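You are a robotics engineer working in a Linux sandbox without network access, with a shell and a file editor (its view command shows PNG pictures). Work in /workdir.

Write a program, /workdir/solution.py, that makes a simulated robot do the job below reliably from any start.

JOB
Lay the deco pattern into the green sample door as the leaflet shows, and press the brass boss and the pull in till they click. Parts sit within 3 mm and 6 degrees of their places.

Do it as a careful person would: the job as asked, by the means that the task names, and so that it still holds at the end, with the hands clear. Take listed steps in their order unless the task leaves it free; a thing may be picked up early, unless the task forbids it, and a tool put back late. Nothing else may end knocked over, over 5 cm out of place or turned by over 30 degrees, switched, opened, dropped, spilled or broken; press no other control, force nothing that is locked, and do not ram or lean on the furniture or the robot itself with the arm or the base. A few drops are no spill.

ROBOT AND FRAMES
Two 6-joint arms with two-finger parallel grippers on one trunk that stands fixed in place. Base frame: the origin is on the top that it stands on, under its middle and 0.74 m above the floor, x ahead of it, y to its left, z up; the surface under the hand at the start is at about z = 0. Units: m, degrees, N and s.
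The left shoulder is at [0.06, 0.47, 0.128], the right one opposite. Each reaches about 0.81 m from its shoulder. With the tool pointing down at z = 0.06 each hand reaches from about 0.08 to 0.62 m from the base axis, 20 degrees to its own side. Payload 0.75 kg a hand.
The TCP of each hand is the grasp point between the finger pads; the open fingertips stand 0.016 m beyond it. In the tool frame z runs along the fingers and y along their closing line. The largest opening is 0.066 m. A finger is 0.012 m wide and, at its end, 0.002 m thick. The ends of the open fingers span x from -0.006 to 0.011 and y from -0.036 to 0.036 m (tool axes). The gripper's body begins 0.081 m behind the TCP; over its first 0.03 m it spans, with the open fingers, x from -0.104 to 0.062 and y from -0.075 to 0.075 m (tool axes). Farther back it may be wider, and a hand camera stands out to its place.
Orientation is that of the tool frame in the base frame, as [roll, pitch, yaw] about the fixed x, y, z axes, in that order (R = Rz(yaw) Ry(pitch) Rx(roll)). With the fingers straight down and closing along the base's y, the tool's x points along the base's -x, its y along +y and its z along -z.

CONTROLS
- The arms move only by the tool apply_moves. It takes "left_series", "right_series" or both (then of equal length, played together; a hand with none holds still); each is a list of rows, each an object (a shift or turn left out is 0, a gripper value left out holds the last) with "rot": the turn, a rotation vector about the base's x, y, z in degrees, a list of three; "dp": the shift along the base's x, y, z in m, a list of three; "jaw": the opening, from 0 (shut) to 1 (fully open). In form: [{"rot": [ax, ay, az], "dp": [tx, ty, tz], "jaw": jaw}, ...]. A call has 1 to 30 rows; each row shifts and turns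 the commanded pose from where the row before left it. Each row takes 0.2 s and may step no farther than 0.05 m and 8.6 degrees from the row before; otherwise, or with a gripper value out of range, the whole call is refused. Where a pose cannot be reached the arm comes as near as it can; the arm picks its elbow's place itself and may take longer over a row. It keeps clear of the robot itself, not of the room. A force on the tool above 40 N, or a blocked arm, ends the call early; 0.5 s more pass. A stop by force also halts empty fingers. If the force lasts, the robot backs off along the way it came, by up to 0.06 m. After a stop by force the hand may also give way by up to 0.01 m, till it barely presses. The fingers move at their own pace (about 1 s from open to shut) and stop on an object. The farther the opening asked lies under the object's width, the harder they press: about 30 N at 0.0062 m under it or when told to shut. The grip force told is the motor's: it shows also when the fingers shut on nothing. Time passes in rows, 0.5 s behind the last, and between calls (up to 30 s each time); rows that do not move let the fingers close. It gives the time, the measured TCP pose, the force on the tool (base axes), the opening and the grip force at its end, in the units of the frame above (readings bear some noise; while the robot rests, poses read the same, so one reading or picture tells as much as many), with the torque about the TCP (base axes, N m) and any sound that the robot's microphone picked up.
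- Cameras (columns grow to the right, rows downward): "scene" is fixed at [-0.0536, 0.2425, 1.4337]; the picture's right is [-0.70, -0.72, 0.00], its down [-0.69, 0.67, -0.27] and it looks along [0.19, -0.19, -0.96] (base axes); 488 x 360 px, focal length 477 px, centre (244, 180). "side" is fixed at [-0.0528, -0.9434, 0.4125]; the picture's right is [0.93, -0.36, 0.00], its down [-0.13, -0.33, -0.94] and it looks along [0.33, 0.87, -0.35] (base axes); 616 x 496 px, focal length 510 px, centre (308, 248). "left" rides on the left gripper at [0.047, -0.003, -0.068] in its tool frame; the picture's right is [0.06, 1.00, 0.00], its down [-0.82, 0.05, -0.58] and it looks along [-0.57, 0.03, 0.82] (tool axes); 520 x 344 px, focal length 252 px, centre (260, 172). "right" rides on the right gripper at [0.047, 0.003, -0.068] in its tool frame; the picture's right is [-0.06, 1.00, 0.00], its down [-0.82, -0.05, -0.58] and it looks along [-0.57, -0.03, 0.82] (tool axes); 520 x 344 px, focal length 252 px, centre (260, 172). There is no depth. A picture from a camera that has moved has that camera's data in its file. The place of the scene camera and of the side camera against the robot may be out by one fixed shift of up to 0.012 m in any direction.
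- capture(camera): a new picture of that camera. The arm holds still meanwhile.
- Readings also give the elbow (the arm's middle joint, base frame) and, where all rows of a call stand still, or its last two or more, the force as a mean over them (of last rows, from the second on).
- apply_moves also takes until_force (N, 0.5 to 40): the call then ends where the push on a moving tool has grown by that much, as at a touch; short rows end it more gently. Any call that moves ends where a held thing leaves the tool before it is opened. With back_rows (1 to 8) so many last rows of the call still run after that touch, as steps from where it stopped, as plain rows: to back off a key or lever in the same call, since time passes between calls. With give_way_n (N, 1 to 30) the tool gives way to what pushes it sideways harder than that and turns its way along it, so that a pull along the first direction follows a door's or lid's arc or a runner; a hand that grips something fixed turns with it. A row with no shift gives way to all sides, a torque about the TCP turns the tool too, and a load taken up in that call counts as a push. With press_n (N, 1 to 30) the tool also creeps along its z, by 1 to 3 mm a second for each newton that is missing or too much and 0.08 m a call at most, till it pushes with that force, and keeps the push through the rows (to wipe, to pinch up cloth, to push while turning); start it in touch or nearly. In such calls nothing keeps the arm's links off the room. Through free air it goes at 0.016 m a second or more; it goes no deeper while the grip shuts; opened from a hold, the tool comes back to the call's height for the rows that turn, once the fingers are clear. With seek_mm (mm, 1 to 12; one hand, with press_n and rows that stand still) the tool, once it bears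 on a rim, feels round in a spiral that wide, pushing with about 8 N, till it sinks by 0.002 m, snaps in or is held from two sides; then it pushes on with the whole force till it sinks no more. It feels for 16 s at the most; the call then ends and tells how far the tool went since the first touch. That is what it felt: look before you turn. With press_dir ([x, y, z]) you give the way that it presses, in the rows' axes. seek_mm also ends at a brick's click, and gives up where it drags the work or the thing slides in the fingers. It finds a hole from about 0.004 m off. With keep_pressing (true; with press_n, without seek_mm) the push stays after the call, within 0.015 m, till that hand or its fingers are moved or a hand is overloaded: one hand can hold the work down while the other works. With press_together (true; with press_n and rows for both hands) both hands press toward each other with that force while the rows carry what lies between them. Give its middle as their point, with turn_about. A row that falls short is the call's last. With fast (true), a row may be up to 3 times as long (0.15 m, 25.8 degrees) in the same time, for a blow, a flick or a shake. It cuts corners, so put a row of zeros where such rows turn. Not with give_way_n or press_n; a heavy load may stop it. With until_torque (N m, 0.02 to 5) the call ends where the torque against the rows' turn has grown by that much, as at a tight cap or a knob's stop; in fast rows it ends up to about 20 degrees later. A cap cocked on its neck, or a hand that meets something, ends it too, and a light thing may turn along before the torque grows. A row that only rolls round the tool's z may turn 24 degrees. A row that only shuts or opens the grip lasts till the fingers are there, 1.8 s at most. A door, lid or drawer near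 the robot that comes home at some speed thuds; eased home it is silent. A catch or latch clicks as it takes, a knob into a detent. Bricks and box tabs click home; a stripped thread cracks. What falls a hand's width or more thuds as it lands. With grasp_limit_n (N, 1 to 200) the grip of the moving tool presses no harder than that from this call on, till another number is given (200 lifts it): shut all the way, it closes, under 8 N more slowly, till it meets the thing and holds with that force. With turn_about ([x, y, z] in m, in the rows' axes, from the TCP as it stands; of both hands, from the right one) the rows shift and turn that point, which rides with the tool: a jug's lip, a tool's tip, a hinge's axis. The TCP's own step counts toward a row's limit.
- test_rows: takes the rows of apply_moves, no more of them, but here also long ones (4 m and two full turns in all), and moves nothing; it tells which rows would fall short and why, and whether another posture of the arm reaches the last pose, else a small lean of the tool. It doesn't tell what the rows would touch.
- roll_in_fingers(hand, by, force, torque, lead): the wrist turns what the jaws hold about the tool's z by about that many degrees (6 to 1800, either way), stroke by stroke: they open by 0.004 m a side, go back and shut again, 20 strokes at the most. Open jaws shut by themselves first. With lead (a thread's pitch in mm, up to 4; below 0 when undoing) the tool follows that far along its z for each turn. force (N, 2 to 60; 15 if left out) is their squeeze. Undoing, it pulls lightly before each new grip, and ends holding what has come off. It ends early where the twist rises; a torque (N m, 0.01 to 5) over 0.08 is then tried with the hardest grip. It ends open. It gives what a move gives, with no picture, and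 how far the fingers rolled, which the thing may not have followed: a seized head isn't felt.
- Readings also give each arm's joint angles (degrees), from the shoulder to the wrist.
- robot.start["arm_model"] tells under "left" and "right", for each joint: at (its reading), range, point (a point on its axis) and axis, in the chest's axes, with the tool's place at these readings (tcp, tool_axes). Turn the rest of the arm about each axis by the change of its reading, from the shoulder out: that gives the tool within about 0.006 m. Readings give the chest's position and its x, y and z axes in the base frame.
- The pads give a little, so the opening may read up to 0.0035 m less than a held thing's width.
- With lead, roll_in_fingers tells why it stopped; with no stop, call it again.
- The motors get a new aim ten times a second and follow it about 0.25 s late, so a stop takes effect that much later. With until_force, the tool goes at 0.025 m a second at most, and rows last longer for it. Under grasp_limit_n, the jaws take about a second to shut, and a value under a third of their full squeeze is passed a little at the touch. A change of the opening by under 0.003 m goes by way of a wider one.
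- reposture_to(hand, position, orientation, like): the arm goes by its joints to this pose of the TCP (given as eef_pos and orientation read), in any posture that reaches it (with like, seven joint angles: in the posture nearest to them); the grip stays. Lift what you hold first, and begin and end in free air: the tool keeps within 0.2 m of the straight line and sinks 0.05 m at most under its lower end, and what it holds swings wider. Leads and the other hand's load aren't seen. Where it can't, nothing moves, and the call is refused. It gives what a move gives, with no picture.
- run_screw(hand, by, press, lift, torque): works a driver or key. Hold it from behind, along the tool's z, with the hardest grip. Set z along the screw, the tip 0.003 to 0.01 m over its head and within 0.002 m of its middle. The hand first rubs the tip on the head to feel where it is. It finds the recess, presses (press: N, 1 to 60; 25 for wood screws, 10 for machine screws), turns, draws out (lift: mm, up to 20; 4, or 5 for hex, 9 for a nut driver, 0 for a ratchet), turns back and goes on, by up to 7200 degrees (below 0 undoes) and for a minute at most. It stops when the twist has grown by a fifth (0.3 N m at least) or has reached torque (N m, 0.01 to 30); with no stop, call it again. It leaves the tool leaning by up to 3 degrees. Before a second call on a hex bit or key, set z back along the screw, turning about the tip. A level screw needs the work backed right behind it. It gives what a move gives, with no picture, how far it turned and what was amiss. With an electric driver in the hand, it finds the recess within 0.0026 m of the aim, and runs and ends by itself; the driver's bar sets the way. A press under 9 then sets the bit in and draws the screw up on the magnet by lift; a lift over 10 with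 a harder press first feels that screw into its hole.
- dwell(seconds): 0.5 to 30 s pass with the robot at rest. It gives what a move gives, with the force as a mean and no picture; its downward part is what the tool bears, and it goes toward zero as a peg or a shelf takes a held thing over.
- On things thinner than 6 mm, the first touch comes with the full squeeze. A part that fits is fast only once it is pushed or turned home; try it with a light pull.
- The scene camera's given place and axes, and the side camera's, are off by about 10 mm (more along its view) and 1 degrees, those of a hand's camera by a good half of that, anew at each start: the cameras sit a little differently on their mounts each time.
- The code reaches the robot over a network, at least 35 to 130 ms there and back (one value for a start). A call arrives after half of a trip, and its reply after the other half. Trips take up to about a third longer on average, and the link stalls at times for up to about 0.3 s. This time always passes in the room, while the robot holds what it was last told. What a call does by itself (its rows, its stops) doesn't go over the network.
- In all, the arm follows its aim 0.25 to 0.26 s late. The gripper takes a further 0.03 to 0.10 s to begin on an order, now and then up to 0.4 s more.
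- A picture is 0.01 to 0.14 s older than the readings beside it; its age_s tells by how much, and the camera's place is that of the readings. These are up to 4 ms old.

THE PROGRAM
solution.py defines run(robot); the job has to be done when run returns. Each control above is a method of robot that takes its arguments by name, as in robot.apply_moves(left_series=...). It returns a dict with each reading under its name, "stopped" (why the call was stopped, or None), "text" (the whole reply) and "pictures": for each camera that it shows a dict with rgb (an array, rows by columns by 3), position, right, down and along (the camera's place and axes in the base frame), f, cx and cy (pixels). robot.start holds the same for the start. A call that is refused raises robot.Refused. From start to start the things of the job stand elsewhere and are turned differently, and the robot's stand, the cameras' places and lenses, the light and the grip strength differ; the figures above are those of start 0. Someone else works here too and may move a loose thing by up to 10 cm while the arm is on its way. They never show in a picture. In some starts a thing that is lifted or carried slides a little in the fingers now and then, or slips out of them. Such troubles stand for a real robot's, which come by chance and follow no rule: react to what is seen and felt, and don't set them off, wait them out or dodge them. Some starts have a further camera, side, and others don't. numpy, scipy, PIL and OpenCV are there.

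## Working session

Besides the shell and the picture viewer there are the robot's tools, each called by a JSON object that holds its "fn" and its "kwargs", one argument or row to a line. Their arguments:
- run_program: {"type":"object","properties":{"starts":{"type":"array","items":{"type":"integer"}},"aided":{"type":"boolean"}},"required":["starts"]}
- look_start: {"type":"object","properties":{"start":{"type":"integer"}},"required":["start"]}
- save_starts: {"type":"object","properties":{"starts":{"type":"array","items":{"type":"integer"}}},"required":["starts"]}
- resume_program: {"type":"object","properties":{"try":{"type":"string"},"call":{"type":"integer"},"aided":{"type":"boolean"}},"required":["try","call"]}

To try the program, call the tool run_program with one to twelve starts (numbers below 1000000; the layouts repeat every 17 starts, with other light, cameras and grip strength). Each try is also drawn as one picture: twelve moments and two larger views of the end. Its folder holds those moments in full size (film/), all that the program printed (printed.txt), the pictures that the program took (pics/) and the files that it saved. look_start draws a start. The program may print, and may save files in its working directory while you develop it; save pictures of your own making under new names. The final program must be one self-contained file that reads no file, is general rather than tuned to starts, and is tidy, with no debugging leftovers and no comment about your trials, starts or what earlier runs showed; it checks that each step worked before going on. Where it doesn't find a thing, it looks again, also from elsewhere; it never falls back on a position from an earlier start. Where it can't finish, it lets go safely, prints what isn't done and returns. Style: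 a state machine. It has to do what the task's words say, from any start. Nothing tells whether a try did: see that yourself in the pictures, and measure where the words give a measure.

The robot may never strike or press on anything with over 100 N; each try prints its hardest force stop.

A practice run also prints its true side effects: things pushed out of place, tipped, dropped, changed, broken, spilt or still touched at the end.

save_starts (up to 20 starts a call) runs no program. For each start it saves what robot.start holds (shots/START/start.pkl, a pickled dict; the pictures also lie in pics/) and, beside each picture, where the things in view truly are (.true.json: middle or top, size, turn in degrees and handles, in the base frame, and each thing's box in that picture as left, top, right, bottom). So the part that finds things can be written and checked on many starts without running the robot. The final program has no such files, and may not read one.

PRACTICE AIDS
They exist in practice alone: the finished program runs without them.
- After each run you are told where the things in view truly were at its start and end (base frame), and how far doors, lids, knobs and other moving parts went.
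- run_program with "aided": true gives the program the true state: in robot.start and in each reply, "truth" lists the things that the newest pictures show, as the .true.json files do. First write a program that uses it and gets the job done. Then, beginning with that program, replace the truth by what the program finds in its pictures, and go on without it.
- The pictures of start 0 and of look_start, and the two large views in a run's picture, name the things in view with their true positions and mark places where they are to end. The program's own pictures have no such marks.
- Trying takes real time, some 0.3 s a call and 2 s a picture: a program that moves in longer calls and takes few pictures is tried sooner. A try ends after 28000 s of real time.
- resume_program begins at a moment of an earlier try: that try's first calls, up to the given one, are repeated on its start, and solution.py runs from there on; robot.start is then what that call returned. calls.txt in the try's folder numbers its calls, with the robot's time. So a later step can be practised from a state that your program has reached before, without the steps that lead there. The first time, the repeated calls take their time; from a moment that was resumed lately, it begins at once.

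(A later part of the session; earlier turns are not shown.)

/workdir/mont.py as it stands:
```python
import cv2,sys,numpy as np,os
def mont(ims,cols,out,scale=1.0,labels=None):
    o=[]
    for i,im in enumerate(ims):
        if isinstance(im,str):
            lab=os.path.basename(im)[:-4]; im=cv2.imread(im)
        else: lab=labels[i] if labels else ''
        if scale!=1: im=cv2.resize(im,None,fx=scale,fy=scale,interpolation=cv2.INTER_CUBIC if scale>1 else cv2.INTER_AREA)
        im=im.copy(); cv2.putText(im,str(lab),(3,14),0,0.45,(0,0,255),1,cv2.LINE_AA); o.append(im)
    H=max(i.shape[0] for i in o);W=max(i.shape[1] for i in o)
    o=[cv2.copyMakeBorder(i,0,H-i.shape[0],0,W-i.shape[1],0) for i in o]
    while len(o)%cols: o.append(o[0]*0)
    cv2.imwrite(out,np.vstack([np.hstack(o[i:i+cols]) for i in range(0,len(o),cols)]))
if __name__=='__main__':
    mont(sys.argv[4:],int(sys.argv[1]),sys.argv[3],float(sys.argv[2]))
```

```bash
cd /workdir && cat src/40_kin.py src/kin0.py dv.py build.sh; cat solution.py | tail -80
```

```text
# ----------------------------------------------------------------------- kinematics

class Linkage:
    """The geometry of one arm: waist, shoulder, elbow and a three-joint wrist."""

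    def __init__(self, start, side):
        model = start["arm_model"][side]
        points = np.array(model["point"])
        self.shoulder = points[1] + start["chest position"]
        self.upper = norm(points[3] - points[1])
        self.fore = norm(points[5] - points[3])
        self.hand = norm(model["tcp"] - points[5])

    def polar(self, tool):
        """A pose as waist angle, wrist radius and height, lean (two) and roll."""
        x, y, height = tool[:3, 3] - self.hand * tool[:3, 2] - self.shoulder
        waist = np.arctan2(y, x)
        turn = rot_z(-waist) @ tool[:3, :3] @ DOWN
        axis = np.array([-turn[1, 2], turn[0, 2], 0.0])
        lean = unit(axis) * np.arctan2(norm(axis), turn[2, 2])
        return np.array([waist, np.hypot(x, y), height, *lean[:2], yaw_of(rot(-lean) @ turn)])

    def from_polar(self, polar):
        waist, radius, height, side_lean, lean, roll = polar
        turn = rot_z(waist) @ rot([side_lean, lean, 0]) @ rot_z(roll) @ DOWN
        wrist = self.shoulder + [radius * np.cos(waist), radius * np.sin(waist), height]
        return pose(turn, wrist + self.hand * turn[:, 2])

    def joints(self, tool):
        """A point on each joint's axis, and these axes."""
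        wrist = tool[:3, 3] - self.hand * tool[:3, 2]
        span = wrist - self.shoulder
        reach = norm(span)
        level = unit(np.array([-span[1], span[0], 0.0]))
        cosine = (self.upper ** 2 + reach ** 2 - self.fore ** 2) / (2 * self.upper * reach)
        elbow = self.shoulder + self.upper * rot(-level * np.arccos(min(cosine, 1))) @ unit(span)
        forearm = unit(wrist - elbow)
        pitch = unit(np.cross(forearm, tool[:3, 2]))
        return (np.array([self.shoulder, self.shoulder, elbow, wrist, wrist, wrist]),
                np.array([UP, level, level, forearm, pitch, tool[:3, 2]]))

    def jacobian(self, tool):
        """The twist of the tool (base axes, about the TCP) for a turn of each joint."""
        points, axes = self.joints(tool)
        return np.vstack([axes.T, np.cross(axes, tool[:3, 3] - points).T])

    def loads(self, tool):
        """Roughly the torque of the arm's own weight on each joint, in N m."""
        points, axes = self.joints(tool)
        shoulder, elbow, wrist = points[1:4]
        weights = ((1, 8.0, (shoulder + 2 * elbow) / 3), (2, 6.0, (elbow + wrist) / 2),
                   (5, 7.0, (wrist + tool[:3, 3]) / 2 - 0.01 * tool[:3, 0]))
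        torques = np.zeros(6)
        for last, weight, centre in weights:
            torques[:last + 1] -= weight * (np.cross(centre - points, UP) * axes).sum(1)[:last + 1]
        return torques


class Calibration:
    """How an arm's true pose departs from its readings, learnt from views of the door."""

    # joint offsets, give of shoulder and elbow per N m, the camera's seat on the hand
    PRIOR = np.r_[np.array([1.5, 1.2, 1.2, 3.5, 2.5, 3.0, 0.1, 0.1]) * DEG,
                  spread(0.35, [0.5, 0.5, 0.8])]

    def __init__(self, linkage, mount):
        self.linkage, self.first_mount = linkage, mount
        self.values = np.zeros(len(self.PRIOR))
        self.sightings = []

    def true_tool(self, reading, values=None):
        values = self.values if values is None else values
        offsets = values[:6].copy()
        offsets[1:3] += values[6:8] * self.linkage.loads(reading)[1:3]
        twist = self.linkage.jacobian(reading) @ offsets
        return pose(rot(twist[:3]) @ reading[:3, :3], reading[:3, 3] + twist[3:])

    def reading_for(self, tool):
        reading = tool
        for _ in range(3):
            reading = tool @ inv(self.true_tool(reading)) @ reading
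        return reading

    def mount(self, values=None):
        twist = (self.values if values is None else values)[8:]
        return shift(*TIP) @ from_twist(twist) @ shift(*-TIP) @ self.first_mount

    def learn(self, reading, door_in_camera, door):
        """Take in one more sighting; gives the door's pose that suits them all."""
        self.sightings.append((reading, door_in_camera))

        def misses(x):
            rows = []
            for tool, seen in self.sightings:
                true = self.true_tool(tool, x[3:])
                miss = to_twist(inv(flat_pose(*x[:3])) @ true @ self.mount(x[3:]) @ seen)
                rows.append(np.r_[miss / spread(0.3, [1.5, 1.5, 1]),
                                  (true[:2, 3] - tool[:2, 3]) / (15 * MM)])
            return np.array(rows)

        x = np.r_[door[:2, 3], yaw_of(door), self.values]
        prior = np.diag(np.r_[0, 0, 0, 1 / self.PRIOR])
        for turn in range(4):
            now = misses(x)
            trust = (1 + (now[:, :6] ** 2).mean(1, keepdims=True) * (turn > 0)) ** -0.5
            slopes = [(trust * (misses(x + 1e-5 * axis) - now) / 1e-5).ravel()
                      for axis in np.eye(len(x))]
            x = x - np.linalg.lstsq(np.vstack([np.transpose(slopes), prior]),
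                                    np.r_[(trust * now).ravel(), prior @ x], rcond=None)[0]
        self.values = x[3:]
        return flat_pose(*x[:3])

import numpy as np, cv2
from scipy.spatial.transform import Rotation
DOWN = np.diag([-1.0, 1.0, -1.0])
def rot(v): return cv2.Rodrigues(np.asarray(v, float))[0]
def rot_vector(R): return Rotation.from_matrix(R).as_rotvec()
def rot_z(a): return rot([0, 0, a])
def pose(R=np.eye(3), p=(0, 0, 0)):
    T = np.eye(4); T[:3, :3] = R; T[:3, 3] = p; return T
def inv(T): return pose(T[:3,:3].T, -T[:3,:3].T@T[:3,3])
def wrap(a): return (a+np.pi)%(2*np.pi)-np.pi
class Kin:
    def __init__(s, start, side):
        m=start['arm_model'][side]; P=np.array(m['point'])
        s.S=P[1]+start['chest position']; s.l1=np.linalg.norm(P[3]-P[1]); s.l2=np.linalg.norm(P[5]-P[3]); s.l3=np.linalg.norm(m['tcp']-P[5])
    def polar(s,T):
        w=T[:3,3]-s.l3*T[:3,2]-s.S; a=np.arctan2(w[1],w[0])
        R=rot_z(-a)@T[:3,:3]@DOWN; z=R[:,2]; ax=np.cross([0,0,1],z); n=np.linalg.norm(ax)
        lean=ax/max(n,1e-9)*np.arctan2(n,z[2]); Q=rot(-lean)@R
        return np.array([a,np.hypot(w[0],w[1]),w[2],lean[0],lean[1],np.arctan2(Q[1,0],Q[0,0])])
    def unpolar(s,c):
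        R=rot_z(c[0])@rot([c[3],c[4],0])@rot_z(c[5])@DOWN
        return pose(R,s.S+[c[1]*np.cos(c[0]),c[1]*np.sin(c[0]),c[2]]+s.l3*R[:,2])
def tool(r,h): return pose(Rotation.from_euler('xyz',r[h+'_orientation'],degrees=True).as_matrix(),r[h+'_eef_pos'])
class Dev:
    def __init__(s,robot):
        s.robot=robot; s.r=robot.start; s.k={h:Kin(robot.start,h) for h in('left','right')}; s.log=[]; s.jaw={'left':1,'right':1}
    def rows(s,h,T,step=0.04):
        k=s.k[h];T0=tool(s.r,h);c0,c1=k.polar(T0),k.polar(T)
        for n in range(1,200):
            Ts=[k.unpolar(c0+(c1-c0)*t) for t in np.linspace(0,1,n+1)]
            rows=[{'dp':(b[:3,3]-a[:3,3]).tolist(),'rot':np.degrees(rot_vector(b[:3,:3]@a[:3,:3].T)).tolist()} for a,b in zip(Ts,Ts[1:])]
            if all(np.linalg.norm(r['dp'])<step and np.linalg.norm(r['rot'])<8.4 for r in rows): return rows
    def play(s,h,rows,tag='',**kw):
        for i in range(0,len(rows),30):
            s.r=s.robot.apply_moves(**{h+'_series':rows[i:i+30]},**kw)
            s.log.append(dict(kind='move',h=h,tag=tag,rows=rows[i:i+30],r=s.r))
            extra=[l for l in s.r['text'].split('\n') if not l.startswith(('left_','right_','chest','clock','left joints','right joints'))]
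            if extra or s.r['stopped']: print(tag,h,s.r['stopped'],extra)
        return s.r
    def go(s,h,T,jaw=None,tag='',step=0.04,**kw):
        rows=s.rows(h,T,step)
        if jaw is not None: rows[0]['jaw']=jaw
        return s.play(h,rows,tag,**kw)
    def cap(s,c,tag=''):
        s.r={**s.r,**s.robot.capture(camera=c)}; s.log.append(dict(kind='cap',h=c,tag=tag,r=s.r)); return s.r['pictures'][c]
import numpy as np,cv2,pickle,json
from scipy.spatial.transform import Rotation as Rot
from mont import mont
def camT(pic):
    T=np.eye(4); R=np.array([pic['right'],pic['down'],pic['along']]).T
    u,_,vt=np.linalg.svd(R); T[:3,:3]=u@vt; T[:3,3]=pic['position']; return T
def proj(T,pic,P):
    q=(P-T[:3,3])@T[:3,:3]; return q[...,:2]/q[...,2:]*pic['f']+[pic['cx']-.5,pic['cy']-.5]
def rect(pic,T,x0,x1,y0,y1,z,res):
    xs=np.arange(x1,x0,-res);ys=np.arange(y1,y0,-res)
    X,Y=np.meshgrid(xs,ys,indexing='ij')
    uv=proj(T,pic,np.stack([X,Y,X*0+z],-1)).astype(np.float32)
    return cv2.remap(pic['rgb'],uv[...,0],uv[...,1],cv2.INTER_CUBIC)
import glob
def load(run):
    return pickle.load(open(glob.glob(f'runs/{run}/log.pkl')[0],'rb'))
def caps_of(log,tag,h=None):
    return [l for l in log if l['kind']=='cap' and l['tag'].startswith(tag) and (h is None or l['h']==h)]
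def bgr(l): return np.ascontiguousarray(l['r']['pictures'][l['h']]['rgb'][...,::-1])
def toolT(r,h):
    T=np.eye(4);T[:3,:3]=Rot.from_euler('xyz',r[h+'_orientation'],degrees=True).as_matrix();T[:3,3]=r[h+'_eef_pos'];return T
def draw(view,marks,scale=1,im=None,col=(0,0,255)):
    if im is None: im=cv2.resize(view.image[...,::-1].astype(np.uint8),None,fx=scale,fy=scale,interpolation=cv2.INTER_CUBIC)
    uv=view.project(marks.points)
    for u in uv[view.shows(uv)]: cv2.circle(im,tuple(int(round(((a+.5)*scale-.5)*8)) for a in u),6,col,-1,cv2.LINE_AA,3)
    return im
#!/bin/bash
cd /workdir; cat src/[1-8]*.py > lib.py
import numpy as np, cv2
from scipy.spatial.transform import Rotation
DOWN = np.diag([-1.0, 1.0, -1.0])
def rot(v): return cv2.Rodrigues(np.asarray(v, float))[0]
def rot_vector(R): return Rotation.from_matrix(R).as_rotvec()
def rot_z(a): return rot([0, 0, a])
def pose(R=np.eye(3), p=(0, 0, 0)):
    T = np.eye(4); T[:3, :3] = R; T[:3, 3] = p; return T
def inv(T): return pose(T[:3,:3].T, -T[:3,:3].T@T[:3,3])
def wrap(a): return (a+np.pi)%(2*np.pi)-np.pi
class Kin:
    def __init__(s, start, side):
        m=start['arm_model'][side]; P=np.array(m['point'])
        s.S=P[1]+start['chest position']; s.l1=np.linalg.norm(P[3]-P[1]); s.l2=np.linalg.norm(P[5]-P[3]); s.l3=np.linalg.norm(m['tcp']-P[5])
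    def polar(s,T):
        w=T[:3,3]-s.l3*T[:3,2]-s.S; a=np.arctan2(w[1],w[0])
        R=rot_z(-a)@T[:3,:3]@DOWN; z=R[:,2]; ax=np.cross([0,0,1],z); n=np.linalg.norm(ax)
        lean=ax/max(n,1e-9)*np.arctan2(n,z[2]); Q=rot(-lean)@R
        return np.array([a,np.hypot(w[0],w[1]),w[2],lean[0],lean[1],np.arctan2(Q[1,0],Q[0,0])])
    def unpolar(s,c):
        R=rot_z(c[0])@rot([c[3],c[4],0])@rot_z(c[5])@DOWN
        return pose(R,s.S+[c[1]*np.cos(c[0]),c[1]*np.sin(c[0]),c[2]]+s.l3*R[:,2])
def tool(r,h): return pose(Rotation.from_euler('xyz',r[h+'_orientation'],degrees=True).as_matrix(),r[h+'_eef_pos'])
class Dev:
    def __init__(s,robot):
        s.robot=robot; s.r=robot.start; s.k={h:Kin(robot.start,h) for h in('left','right')}; s.log=[]; s.jaw={'left':1,'right':1}
    def rows(s,h,T,step=0.04):
        k=s.k[h];T0=tool(s.r,h);c0,c1=k.polar(T0),k.polar(T)
        for n in range(1,200):
            Ts=[k.unpolar(c0+(c1-c0)*t) for t in np.linspace(0,1,n+1)]
            rows=[{'dp':(b[:3,3]-a[:3,3]).tolist(),'rot':np.degrees(rot_vector(b[:3,:3]@a[:3,:3].T)).tolist()} for a,b in zip(Ts,Ts[1:])]
            if all(np.linalg.norm(r['dp'])<step and np.linalg.norm(r['rot'])<8.4 for r in rows): return rows
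    def play(s,h,rows,tag='',**kw):
        for i in range(0,len(rows),30):
            s.r=s.robot.apply_moves(**{h+'_series':rows[i:i+30]},**kw)
            s.log.append(dict(kind='move',h=h,tag=tag,rows=rows[i:i+30],r=s.r))
            extra=[l for l in s.r['text'].split('\n') if not l.startswith(('left_','right_','chest','clock','left joints','right joints'))]
            if extra or s.r['stopped']: print(tag,h,s.r['stopped'],extra)
        return s.r
    def go(s,h,T,jaw=None,tag='',step=0.04,**kw):
        rows=s.rows(h,T,step)
        if jaw is not None: rows[0]['jaw']=jaw
        return s.play(h,rows,tag,**kw)
    def cap(s,c,tag=''):
        s.r={**s.r,**s.robot.capture(camera=c)}; s.log.append(dict(kind='cap',h=c,tag=tag,r=s.r)); return s.r['pictures'][c]
import pickle,time
def run(robot):
    D=Dev(robot); t0=time.time()
    sg={'left':1,'right':-1}; rad=np.radians
    def park(h): D.go(h,D.k[h].unpolar([sg[h]*rad(25),0.22,0.33,0,0,0]),jaw=1,tag='park')
    park('left');park('right')
    D.cap('scene','scene'); truth=D.r['truth']
    pic=D.r['pictures']['scene']
    for h in('left','right'):
        k=D.k[h]
        for a in (15,-15,-45,-72,-95):
            D.go(h,k.unpolar([sg[h]*rad(a),0.26,0.35,0,rad(15),0]),tag='survey'); D.cap(h,'survey')
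        for a,r,z,ro,le in((-60,0.42,0.2,0,15),(-75,0.45,0.2,-60,0),(-55,0.53,0.17,-140,0),(-60,0.53,0.16,100,-10)):
            D.go(h,k.unpolar([sg[h]*rad(a),r,z,0,rad(le),sg[h]*rad(ro)]),tag='door'); D.cap(h,'door')
        mine=[t for t in truth if 'door' not in t['name'] and 'leaf' not in t['name'] and 0.2<np.linalg.norm(t['centre'][:2]-k.S[:2])<0.54 and t['centre'][0]<0.53 and np.hypot(*t['centre'][:2])>0.22]
        seen=set();n=0
        mine.sort(key=lambda t:0 if 'brass' in t['name'] else 1)
        for t in mine:
            if t['name'] in seen or n>=4: continue
            seen.add(t['name']);n+=1
            yaw=rad(t['yaw']+(90 if 'diamond' in t['name'] else 0))
            Ts=[pose(rot_z(yaw+f)@DOWN,t['centre']) for f in(0,np.pi)]
            T=min(Ts,key=lambda T:abs(k.polar(T)[5]))
            for z in (0.13,0.062):
                T[2,3]=z; D.go(h,T,tag='part'); D.cap(h,'part '+t['name'])
            T[2,3]=0.13; D.go(h,T)
        D.go(h,k.unpolar([sg[h]*rad(-20),0.3,0.2,0,0,0]))
        for j in (1,0.7,0.45,0.25,0.08):
            D.play(h,[{'jaw':j}]); D.cap(h,'jaw')
        park(h)
    print('real',time.time()-t0)
    pickle.dump((robot.start,D.log),open('log.pkl','wb'))
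```

```bash
cd /workdir && cat t2.py t4.py t5.py t6.py t7.py mont.py; rm -f pfits.pkl; ls runs/005_start4 runs/005_start4/film | head -40
```

```text
from dv import *
import glob
def truth(s):
    seen={}
    for f in glob.glob(f'shots/{s}/pics/*.true.json'):
        for x in json.load(open(f))['things']: seen[(x['name'],tuple(x['centre']))]=x
    return list(seen.values())
if __name__=='__main__':
    ims=[]
    for s in range(17):
        d=pickle.load(open(f'shots/{s}/start.pkl','rb'))
        lf=[x for x in truth(s) if x['name']=='leaflet']
        c,yaw=(np.array(lf[0]['centre']),np.radians(lf[0]['yaw']+90)) if lf else (np.array([0.69,{1:0,4:-0.08,10:0.03,11:0,15:0,16:0}[s],0]),0)
        lean=np.radians(30)
        v,u=np.meshgrid(np.arange(0.36,-0.06,-0.0016),np.arange(0.28,-0.28,-0.0016),indexing='ij')
        P=np.stack([-0.0965+v*np.sin(lean),u,v*np.cos(lean)],-1)@Rot.from_euler('z',yaw).as_matrix().T+[c[0],c[1],0]
        pic=d['pictures']['side' if s in(0,3,7,9,12,13,14,15,16) and 0 else 'scene'];uv=proj(camT(pic),pic,P).astype(np.float32)
        ims.append(cv2.remap(pic['rgb'],uv[...,0],uv[...,1],cv2.INTER_CUBIC)[...,::-1])
    mont(ims,5,'v/a.png',labels=list(range(17)))
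    for s in range(17):
        o=[]
        for x in truth(s):
            if 'door' in x['name'] or 'leaf' in x['name']: continue
            c=np.array(x['centre'][:2]);dl=np.linalg.norm(c-[.06,.47]);dr=np.linalg.norm(c-[.06,-.47])
            if min(dl,dr)>0.57 or min(dl,dr)<0.17: o.append(f"{x['name'].split()[-2]} {x['name'].split()[-1]} L{dl:.3f} R{dr:.3f} y{x['yaw']:.0f}")
        print(s,'; '.join(o))
from dv import *
from lib import *
out={}
DOORS={1:(0.3,0.01),4:(0.3,0.01),6:(0.3,-0.09),11:(0.25,0.06)}
for s in (1,4,6,11):
    st,log=load(f'005_start{s}')
    D=flat_pose(*DOORS[s],0)
    for h in('left','right'):
        mk=finger_marks(0.066);pic=st['pictures'][h];M=inv(toolT(st,h))@camera_pose(pic)
        M=inv(fit_model(View(pic,M),lambda e:mk,np.eye(4),spread(0.6,[5,4,7]),pivot=shift(*M[:3,3])).frame)@M
        G=D;prev=st;dirs=np.zeros(6);n=0
        for l in log:
            if l['kind']=='move' and l['h']==h:
                dq=np.delete(np.array(l['r'][h+'_joint angles'])-prev[h+'_joint angles'],2);dirs=np.where(abs(dq)>0.5,np.sign(dq),dirs);prev=l['r']
            if l['kind']!='cap' or l['h']!=h or l['tag']=='jaw':continue
            T=toolT(l['r'],h);v=View(l['r']['pictures'][h],T@M);v.mask_fingers(T,0.066)
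            G,sc=guess_door(v,D[:2,3]-.04,D[:2,3]+.04,np.arange(-6,7,2)*DEG)
            if sc<0.02: continue
            f=fit_model(v,lambda e:door_marks(e,{}),G,spread([2.5,2.5,2],[8,8,12]))
            Tt=D@inv(f.frame)@T
            if f.quality>0.6 and f.count>200: out.setdefault((s,h),[]).append((T,Tt,f,dirs,D,M,Linkage(st,h)))
pickle.dump(out,open('cal0.pkl','wb'))
print({k:len(v) for k,v in out.items()})
for key in [(4,'left'),(6,'right'),(11,'right')]:
  print(key)
  for T,Tt,f,dirs,D,M,K in out[key]:
    e=np.r_[rot_vector(Tt[:3,:3]@T[:3,:3].T),Tt[:3,3]-T[:3,3]]
    print(f.count,(e/spread(1,1)).round(1),'dq',(np.linalg.solve(K.jacobian(T),e)/DEG).round(1),dirs.astype(int),K.loads(T)[1:5].round(1))
from dv import *
from lib import *
out=pickle.load(open('cal0.pkl','rb'));cals={}
for key,obs in out.items():
    T,Tt,f,dirs,D,M,K=obs[0];C=Calibration(K,M);door=D
    for T,Tt,f,dirs,D,M,K in obs: door=C.learn(T,inv(T@M)@f.frame,door)
    E=np.array([to_twist(inv(door)@C.true_tool(T)@C.mount()@inv(T@M)@f.frame)/spread(1,1) for T,Tt,f,*_ in obs])
    print(key,((door[:2,3]-D[:2,3])/MM).round(1),round(yaw_of(door)/DEG,1),'rms',np.sqrt((E**2).mean(0)).round(1),(C.values[:8]/DEG).round(1))
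    cals[key]=(C,D@inv(door))
pickle.dump(cals,open('cals.pkl','wb'))
NAME={k.name:k for k in KINDS}
def true_frame(t):
    k=NAME[t['name']];yaw=t['yaw']*DEG+(np.pi/2 if k is DIAMOND else 0)
    c=(k.outline.max(0)+k.outline.min(0))/2
    return flat_pose(*t['centre'][:2],yaw)@shift(*-c)
fits=[]
for s in (1,4,6,11):
    st,log=load(f'005_start{s}')
    for l in caps_of(log,'part'):
        h=l['h'];C,W=cals[(s,h)];T=W@C.true_tool(toolT(l['r'],h));v=View(l['r']['pictures'][h],T@C.mount());v.mask_fingers(T,0.066)
        k=NAME[l['tag'][5:]];t=min([t for t in l['r']['truth'] if t['name']==k.name],key=lambda t:norm(t['centre'][:2]-T[:2,3]))
        G=true_frame(t)
        fs=[fit_model(v,k.seen_marks,G@flat_pose(0,0,0)@shift(*(k.outline.max(0)+k.outline.min(0))/2)@flat_pose(0,0,a)@shift(*-(k.outline.max(0)+k.outline.min(0))/2),spread([.5,.5,2],[4,4,2])) for a in (0,np.pi)]
        f=max(fs,key=lambda f:f.quality)
        fits.append((k.name,v,f,T))
        if T[2,3]<0.09: print(s,h,k.name[-10:],[round(g.quality,2) for g in fs],f.count,(to_twist(inv(G)@f.frame)/spread(1,1)).round(1))
pickle.dump(fits,open('pfits.pkl','wb'))
from dv import *
from lib import *
fits=pickle.load(open('pfits.pkl','rb'));NAME={k.name:k for k in KINDS};ims=[]
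res=0.0002
for k in (RING,TEAL,GREEN,DIAMOND):
    xs,ys=np.meshgrid(np.arange(-0.064,0.064,res),np.arange(0.02,-0.04,-res));acc=0;w=0
    for n,v,f,T in fits:
        if n!=k.name or T[2,3]>0.09:continue
        for sx in (1,-1):
            uv=v.project(apply(f.frame,np.dstack([sx*xs,ys,0*xs+k.height])));ok=(v.shows(uv)*(sx*xs*np.sign(apply(inv(f.frame),v.eye)[0])>-0.01))[...,None]
            acc=acc+v.colours(uv)*ok;w=w+ok
    im=(acc/np.maximum(w,1))[...,::-1].clip(0,255).astype(np.uint8).copy()
    for p in k.marks.points[(k.marks.points[:,2]>0.01)&(k.marks.points[:,0]>0)]: cv2.circle(im,(int(round((p[0]+.064)/res*8)),int(round((.02-p[1])/res*8))),8,(0,0,255),-1,cv2.LINE_AA,3)
    ims.append(im)
    if k is not DIAMOND:
        g=(acc/np.maximum(w,1));g=g[...,0]-(0 if k is RING else g[...,2]);g=g.astype(np.float32)*(-1 if k is RING else 1)
        for sgn in(-1,1):
            o=[]
            for a in np.arange(0,{RING:76,TEAL:38,GREEN:44}[k],{RING:3,TEAL:1.5,GREEN:2}[k])*DEG:
                r=k.middle+sgn*np.arange(1,6.2,.05)*MM;pr=cv2.remap(g,((r*np.sin(a)+.064)/res).astype(np.float32)[None],((.02-(r*np.cos(a)-k.middle))/res).astype(np.float32)[None],cv2.INTER_LINEAR)[0]
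                m=pr>(pr.max()+pr.min())/2;o.append(round(float((r[m].mean()-k.middle)/MM),2))
                if a==0:wd=m.sum()*.05
            print(k.name,round(wd,2),o)
mont(ims,2,'v/a.png')
ims=[]
for n,v,f,T in fits:
    k=NAME[n]
    if k in(BOSS,PULL) and T[2,3]<0.09:
        c=v.project(apply(f.frame,[0,0,.012])).astype(int);mk=k.seen_marks(apply(inv(f.frame),v.eye)).moved(f.frame)
        for m in(mk[:0],mk): ims.append(draw(v,m,3)[(c[1]-50)*3:(c[1]+50)*3,(c[0]-45)*3:(c[0]+45)*3])
mont(ims,5,'v/b.png')
from dv import *
from lib import *
np.set_printoptions(suppress=True,linewidth=200)
fits=pickle.load(open('pfits.pkl','rb'));NAME={k.name:k for k in KINDS}
img=np.full((1000,1500,3),255,np.uint8)
for row,ks in enumerate(((RING,),(TEAL,CREAM),(GREEN,))):
    k=ks[0];span={RING:80,TEAL:40,GREEN:46}[k]
    for c in range(4):
        y0=row*330+c*80+45;cv2.line(img,(0,y0),(1500,y0),(190,190,190))
    for a in range(-span//5*5,span+1,5):cv2.line(img,(int(750+a/span*740),row*330+5),(int(750+a/span*740),row*330+325),(225,225,225) if a%10 else (170,170,170))
    ends=[]
    for n,v,f,T in fits:
        if NAME[n] not in ks or T[2,3]>0.09:continue
        m0=k.seen_marks(apply(inv(f.frame),v.eye));m0=m0[m0.wall>=0];m=m0.moved(f.frame);p=Probe(v,m,3);o,s=p.nearest(1.5)
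        sc=((v.project(m.points+1e-4*m.across)-p.pixels)*p.normals).sum(1)/0.1
        q=m0.points[:,:2]+m0.across[:,:2]*(o/sc*MM)[:,None]+[0,k.middle];r=(norm(q)-k.middle)/MM;a=np.arctan2(q[:,0],q[:,1])/DEG*np.sign(apply(inv(f.frame),v.eye)[0])
        radial=abs((unit(q)*m0.across[:,:2]).sum(1))>.8;ends+=list((o/sc)[~radial&(s>.4)&(a>0)]);w=k.outline[:,1].max()/MM
        hw={RING:9,TEAL:11,GREEN:10}[k]
        for rr,aa,ss,ra,nz in zip(r,a,s,radial,p.noise):
            if ss<.4 or not ra:continue
            ref=[hw,3.6,-3.6,-hw];c=int(np.argmin(abs(rr-np.array(ref))))
            cv2.circle(img,(int(750+aa/span*740),int(row*330+c*80+45-(rr-ref[c])*40)),1,(0,0,255) if nz>.55 else (255,0,0),-1)
    print(k.name,'near end',np.median(ends).round(2))
cv2.imwrite('v/a.png',cv2.resize(img,None,fx=.8,fy=.8,interpolation=cv2.INTER_AREA))
ims=[]
for n,v,f,T in fits:
    k=NAME[n]
    if k in(BOSS,PULL,DIAMOND) and T[2,3]<0.09:
        c=v.project(apply(f.frame,[0,0,.012])).astype(int);mk=k.seen_marks(apply(inv(f.frame),v.eye)).moved(f.frame)
        ims.append(draw(v,mk,3)[(c[1]-55)*3:(c[1]+55)*3,(c[0]-45)*3:(c[0]+45)*3])
mont(ims,4,'v/b.png')
import cv2,sys,numpy as np,os
def mont(ims,cols,out,scale=1.0,labels=None):
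    o=[]
    for i,im in enumerate(ims):
        if isinstance(im,str):
            lab=os.path.basename(im)[:-4]; im=cv2.imread(im)
        else: lab=labels[i] if labels else ''
        if scale!=1: im=cv2.resize(im,None,fx=scale,fy=scale,interpolation=cv2.INTER_CUBIC if scale>1 else cv2.INTER_AREA)
        im=im.copy(); cv2.putText(im,str(lab),(3,14),0,0.45,(0,0,255),1,cv2.LINE_AA); o.append(im)
    H=max(i.shape[0] for i in o);W=max(i.shape[1] for i in o)
    o=[cv2.copyMakeBorder(i,0,H-i.shape[0],0,W-i.shape[1],0) for i in o]
    while len(o)%cols: o.append(o[0]*0)
    cv2.imwrite(out,np.vstack([np.hstack(o[i:i+cols]) for i in range(0,len(o),cols)]))
if __name__=='__main__':
    mont(sys.argv[4:],int(sys.argv[1]),sys.argv[3],float(sys.argv[2]))
runs/005_start4:
calls.txt
film
film.png
log.pkl
pics
printed.txt
solution.py

runs/005_start4/film:
00_0s.png
01_10s.png
02_16s.png
03_33s.png
04_43s.png
05_49s.png
06_61s.png
07_66s.png
08_80s.png
09_94s.png
10_100s.png
11_108s.png
```

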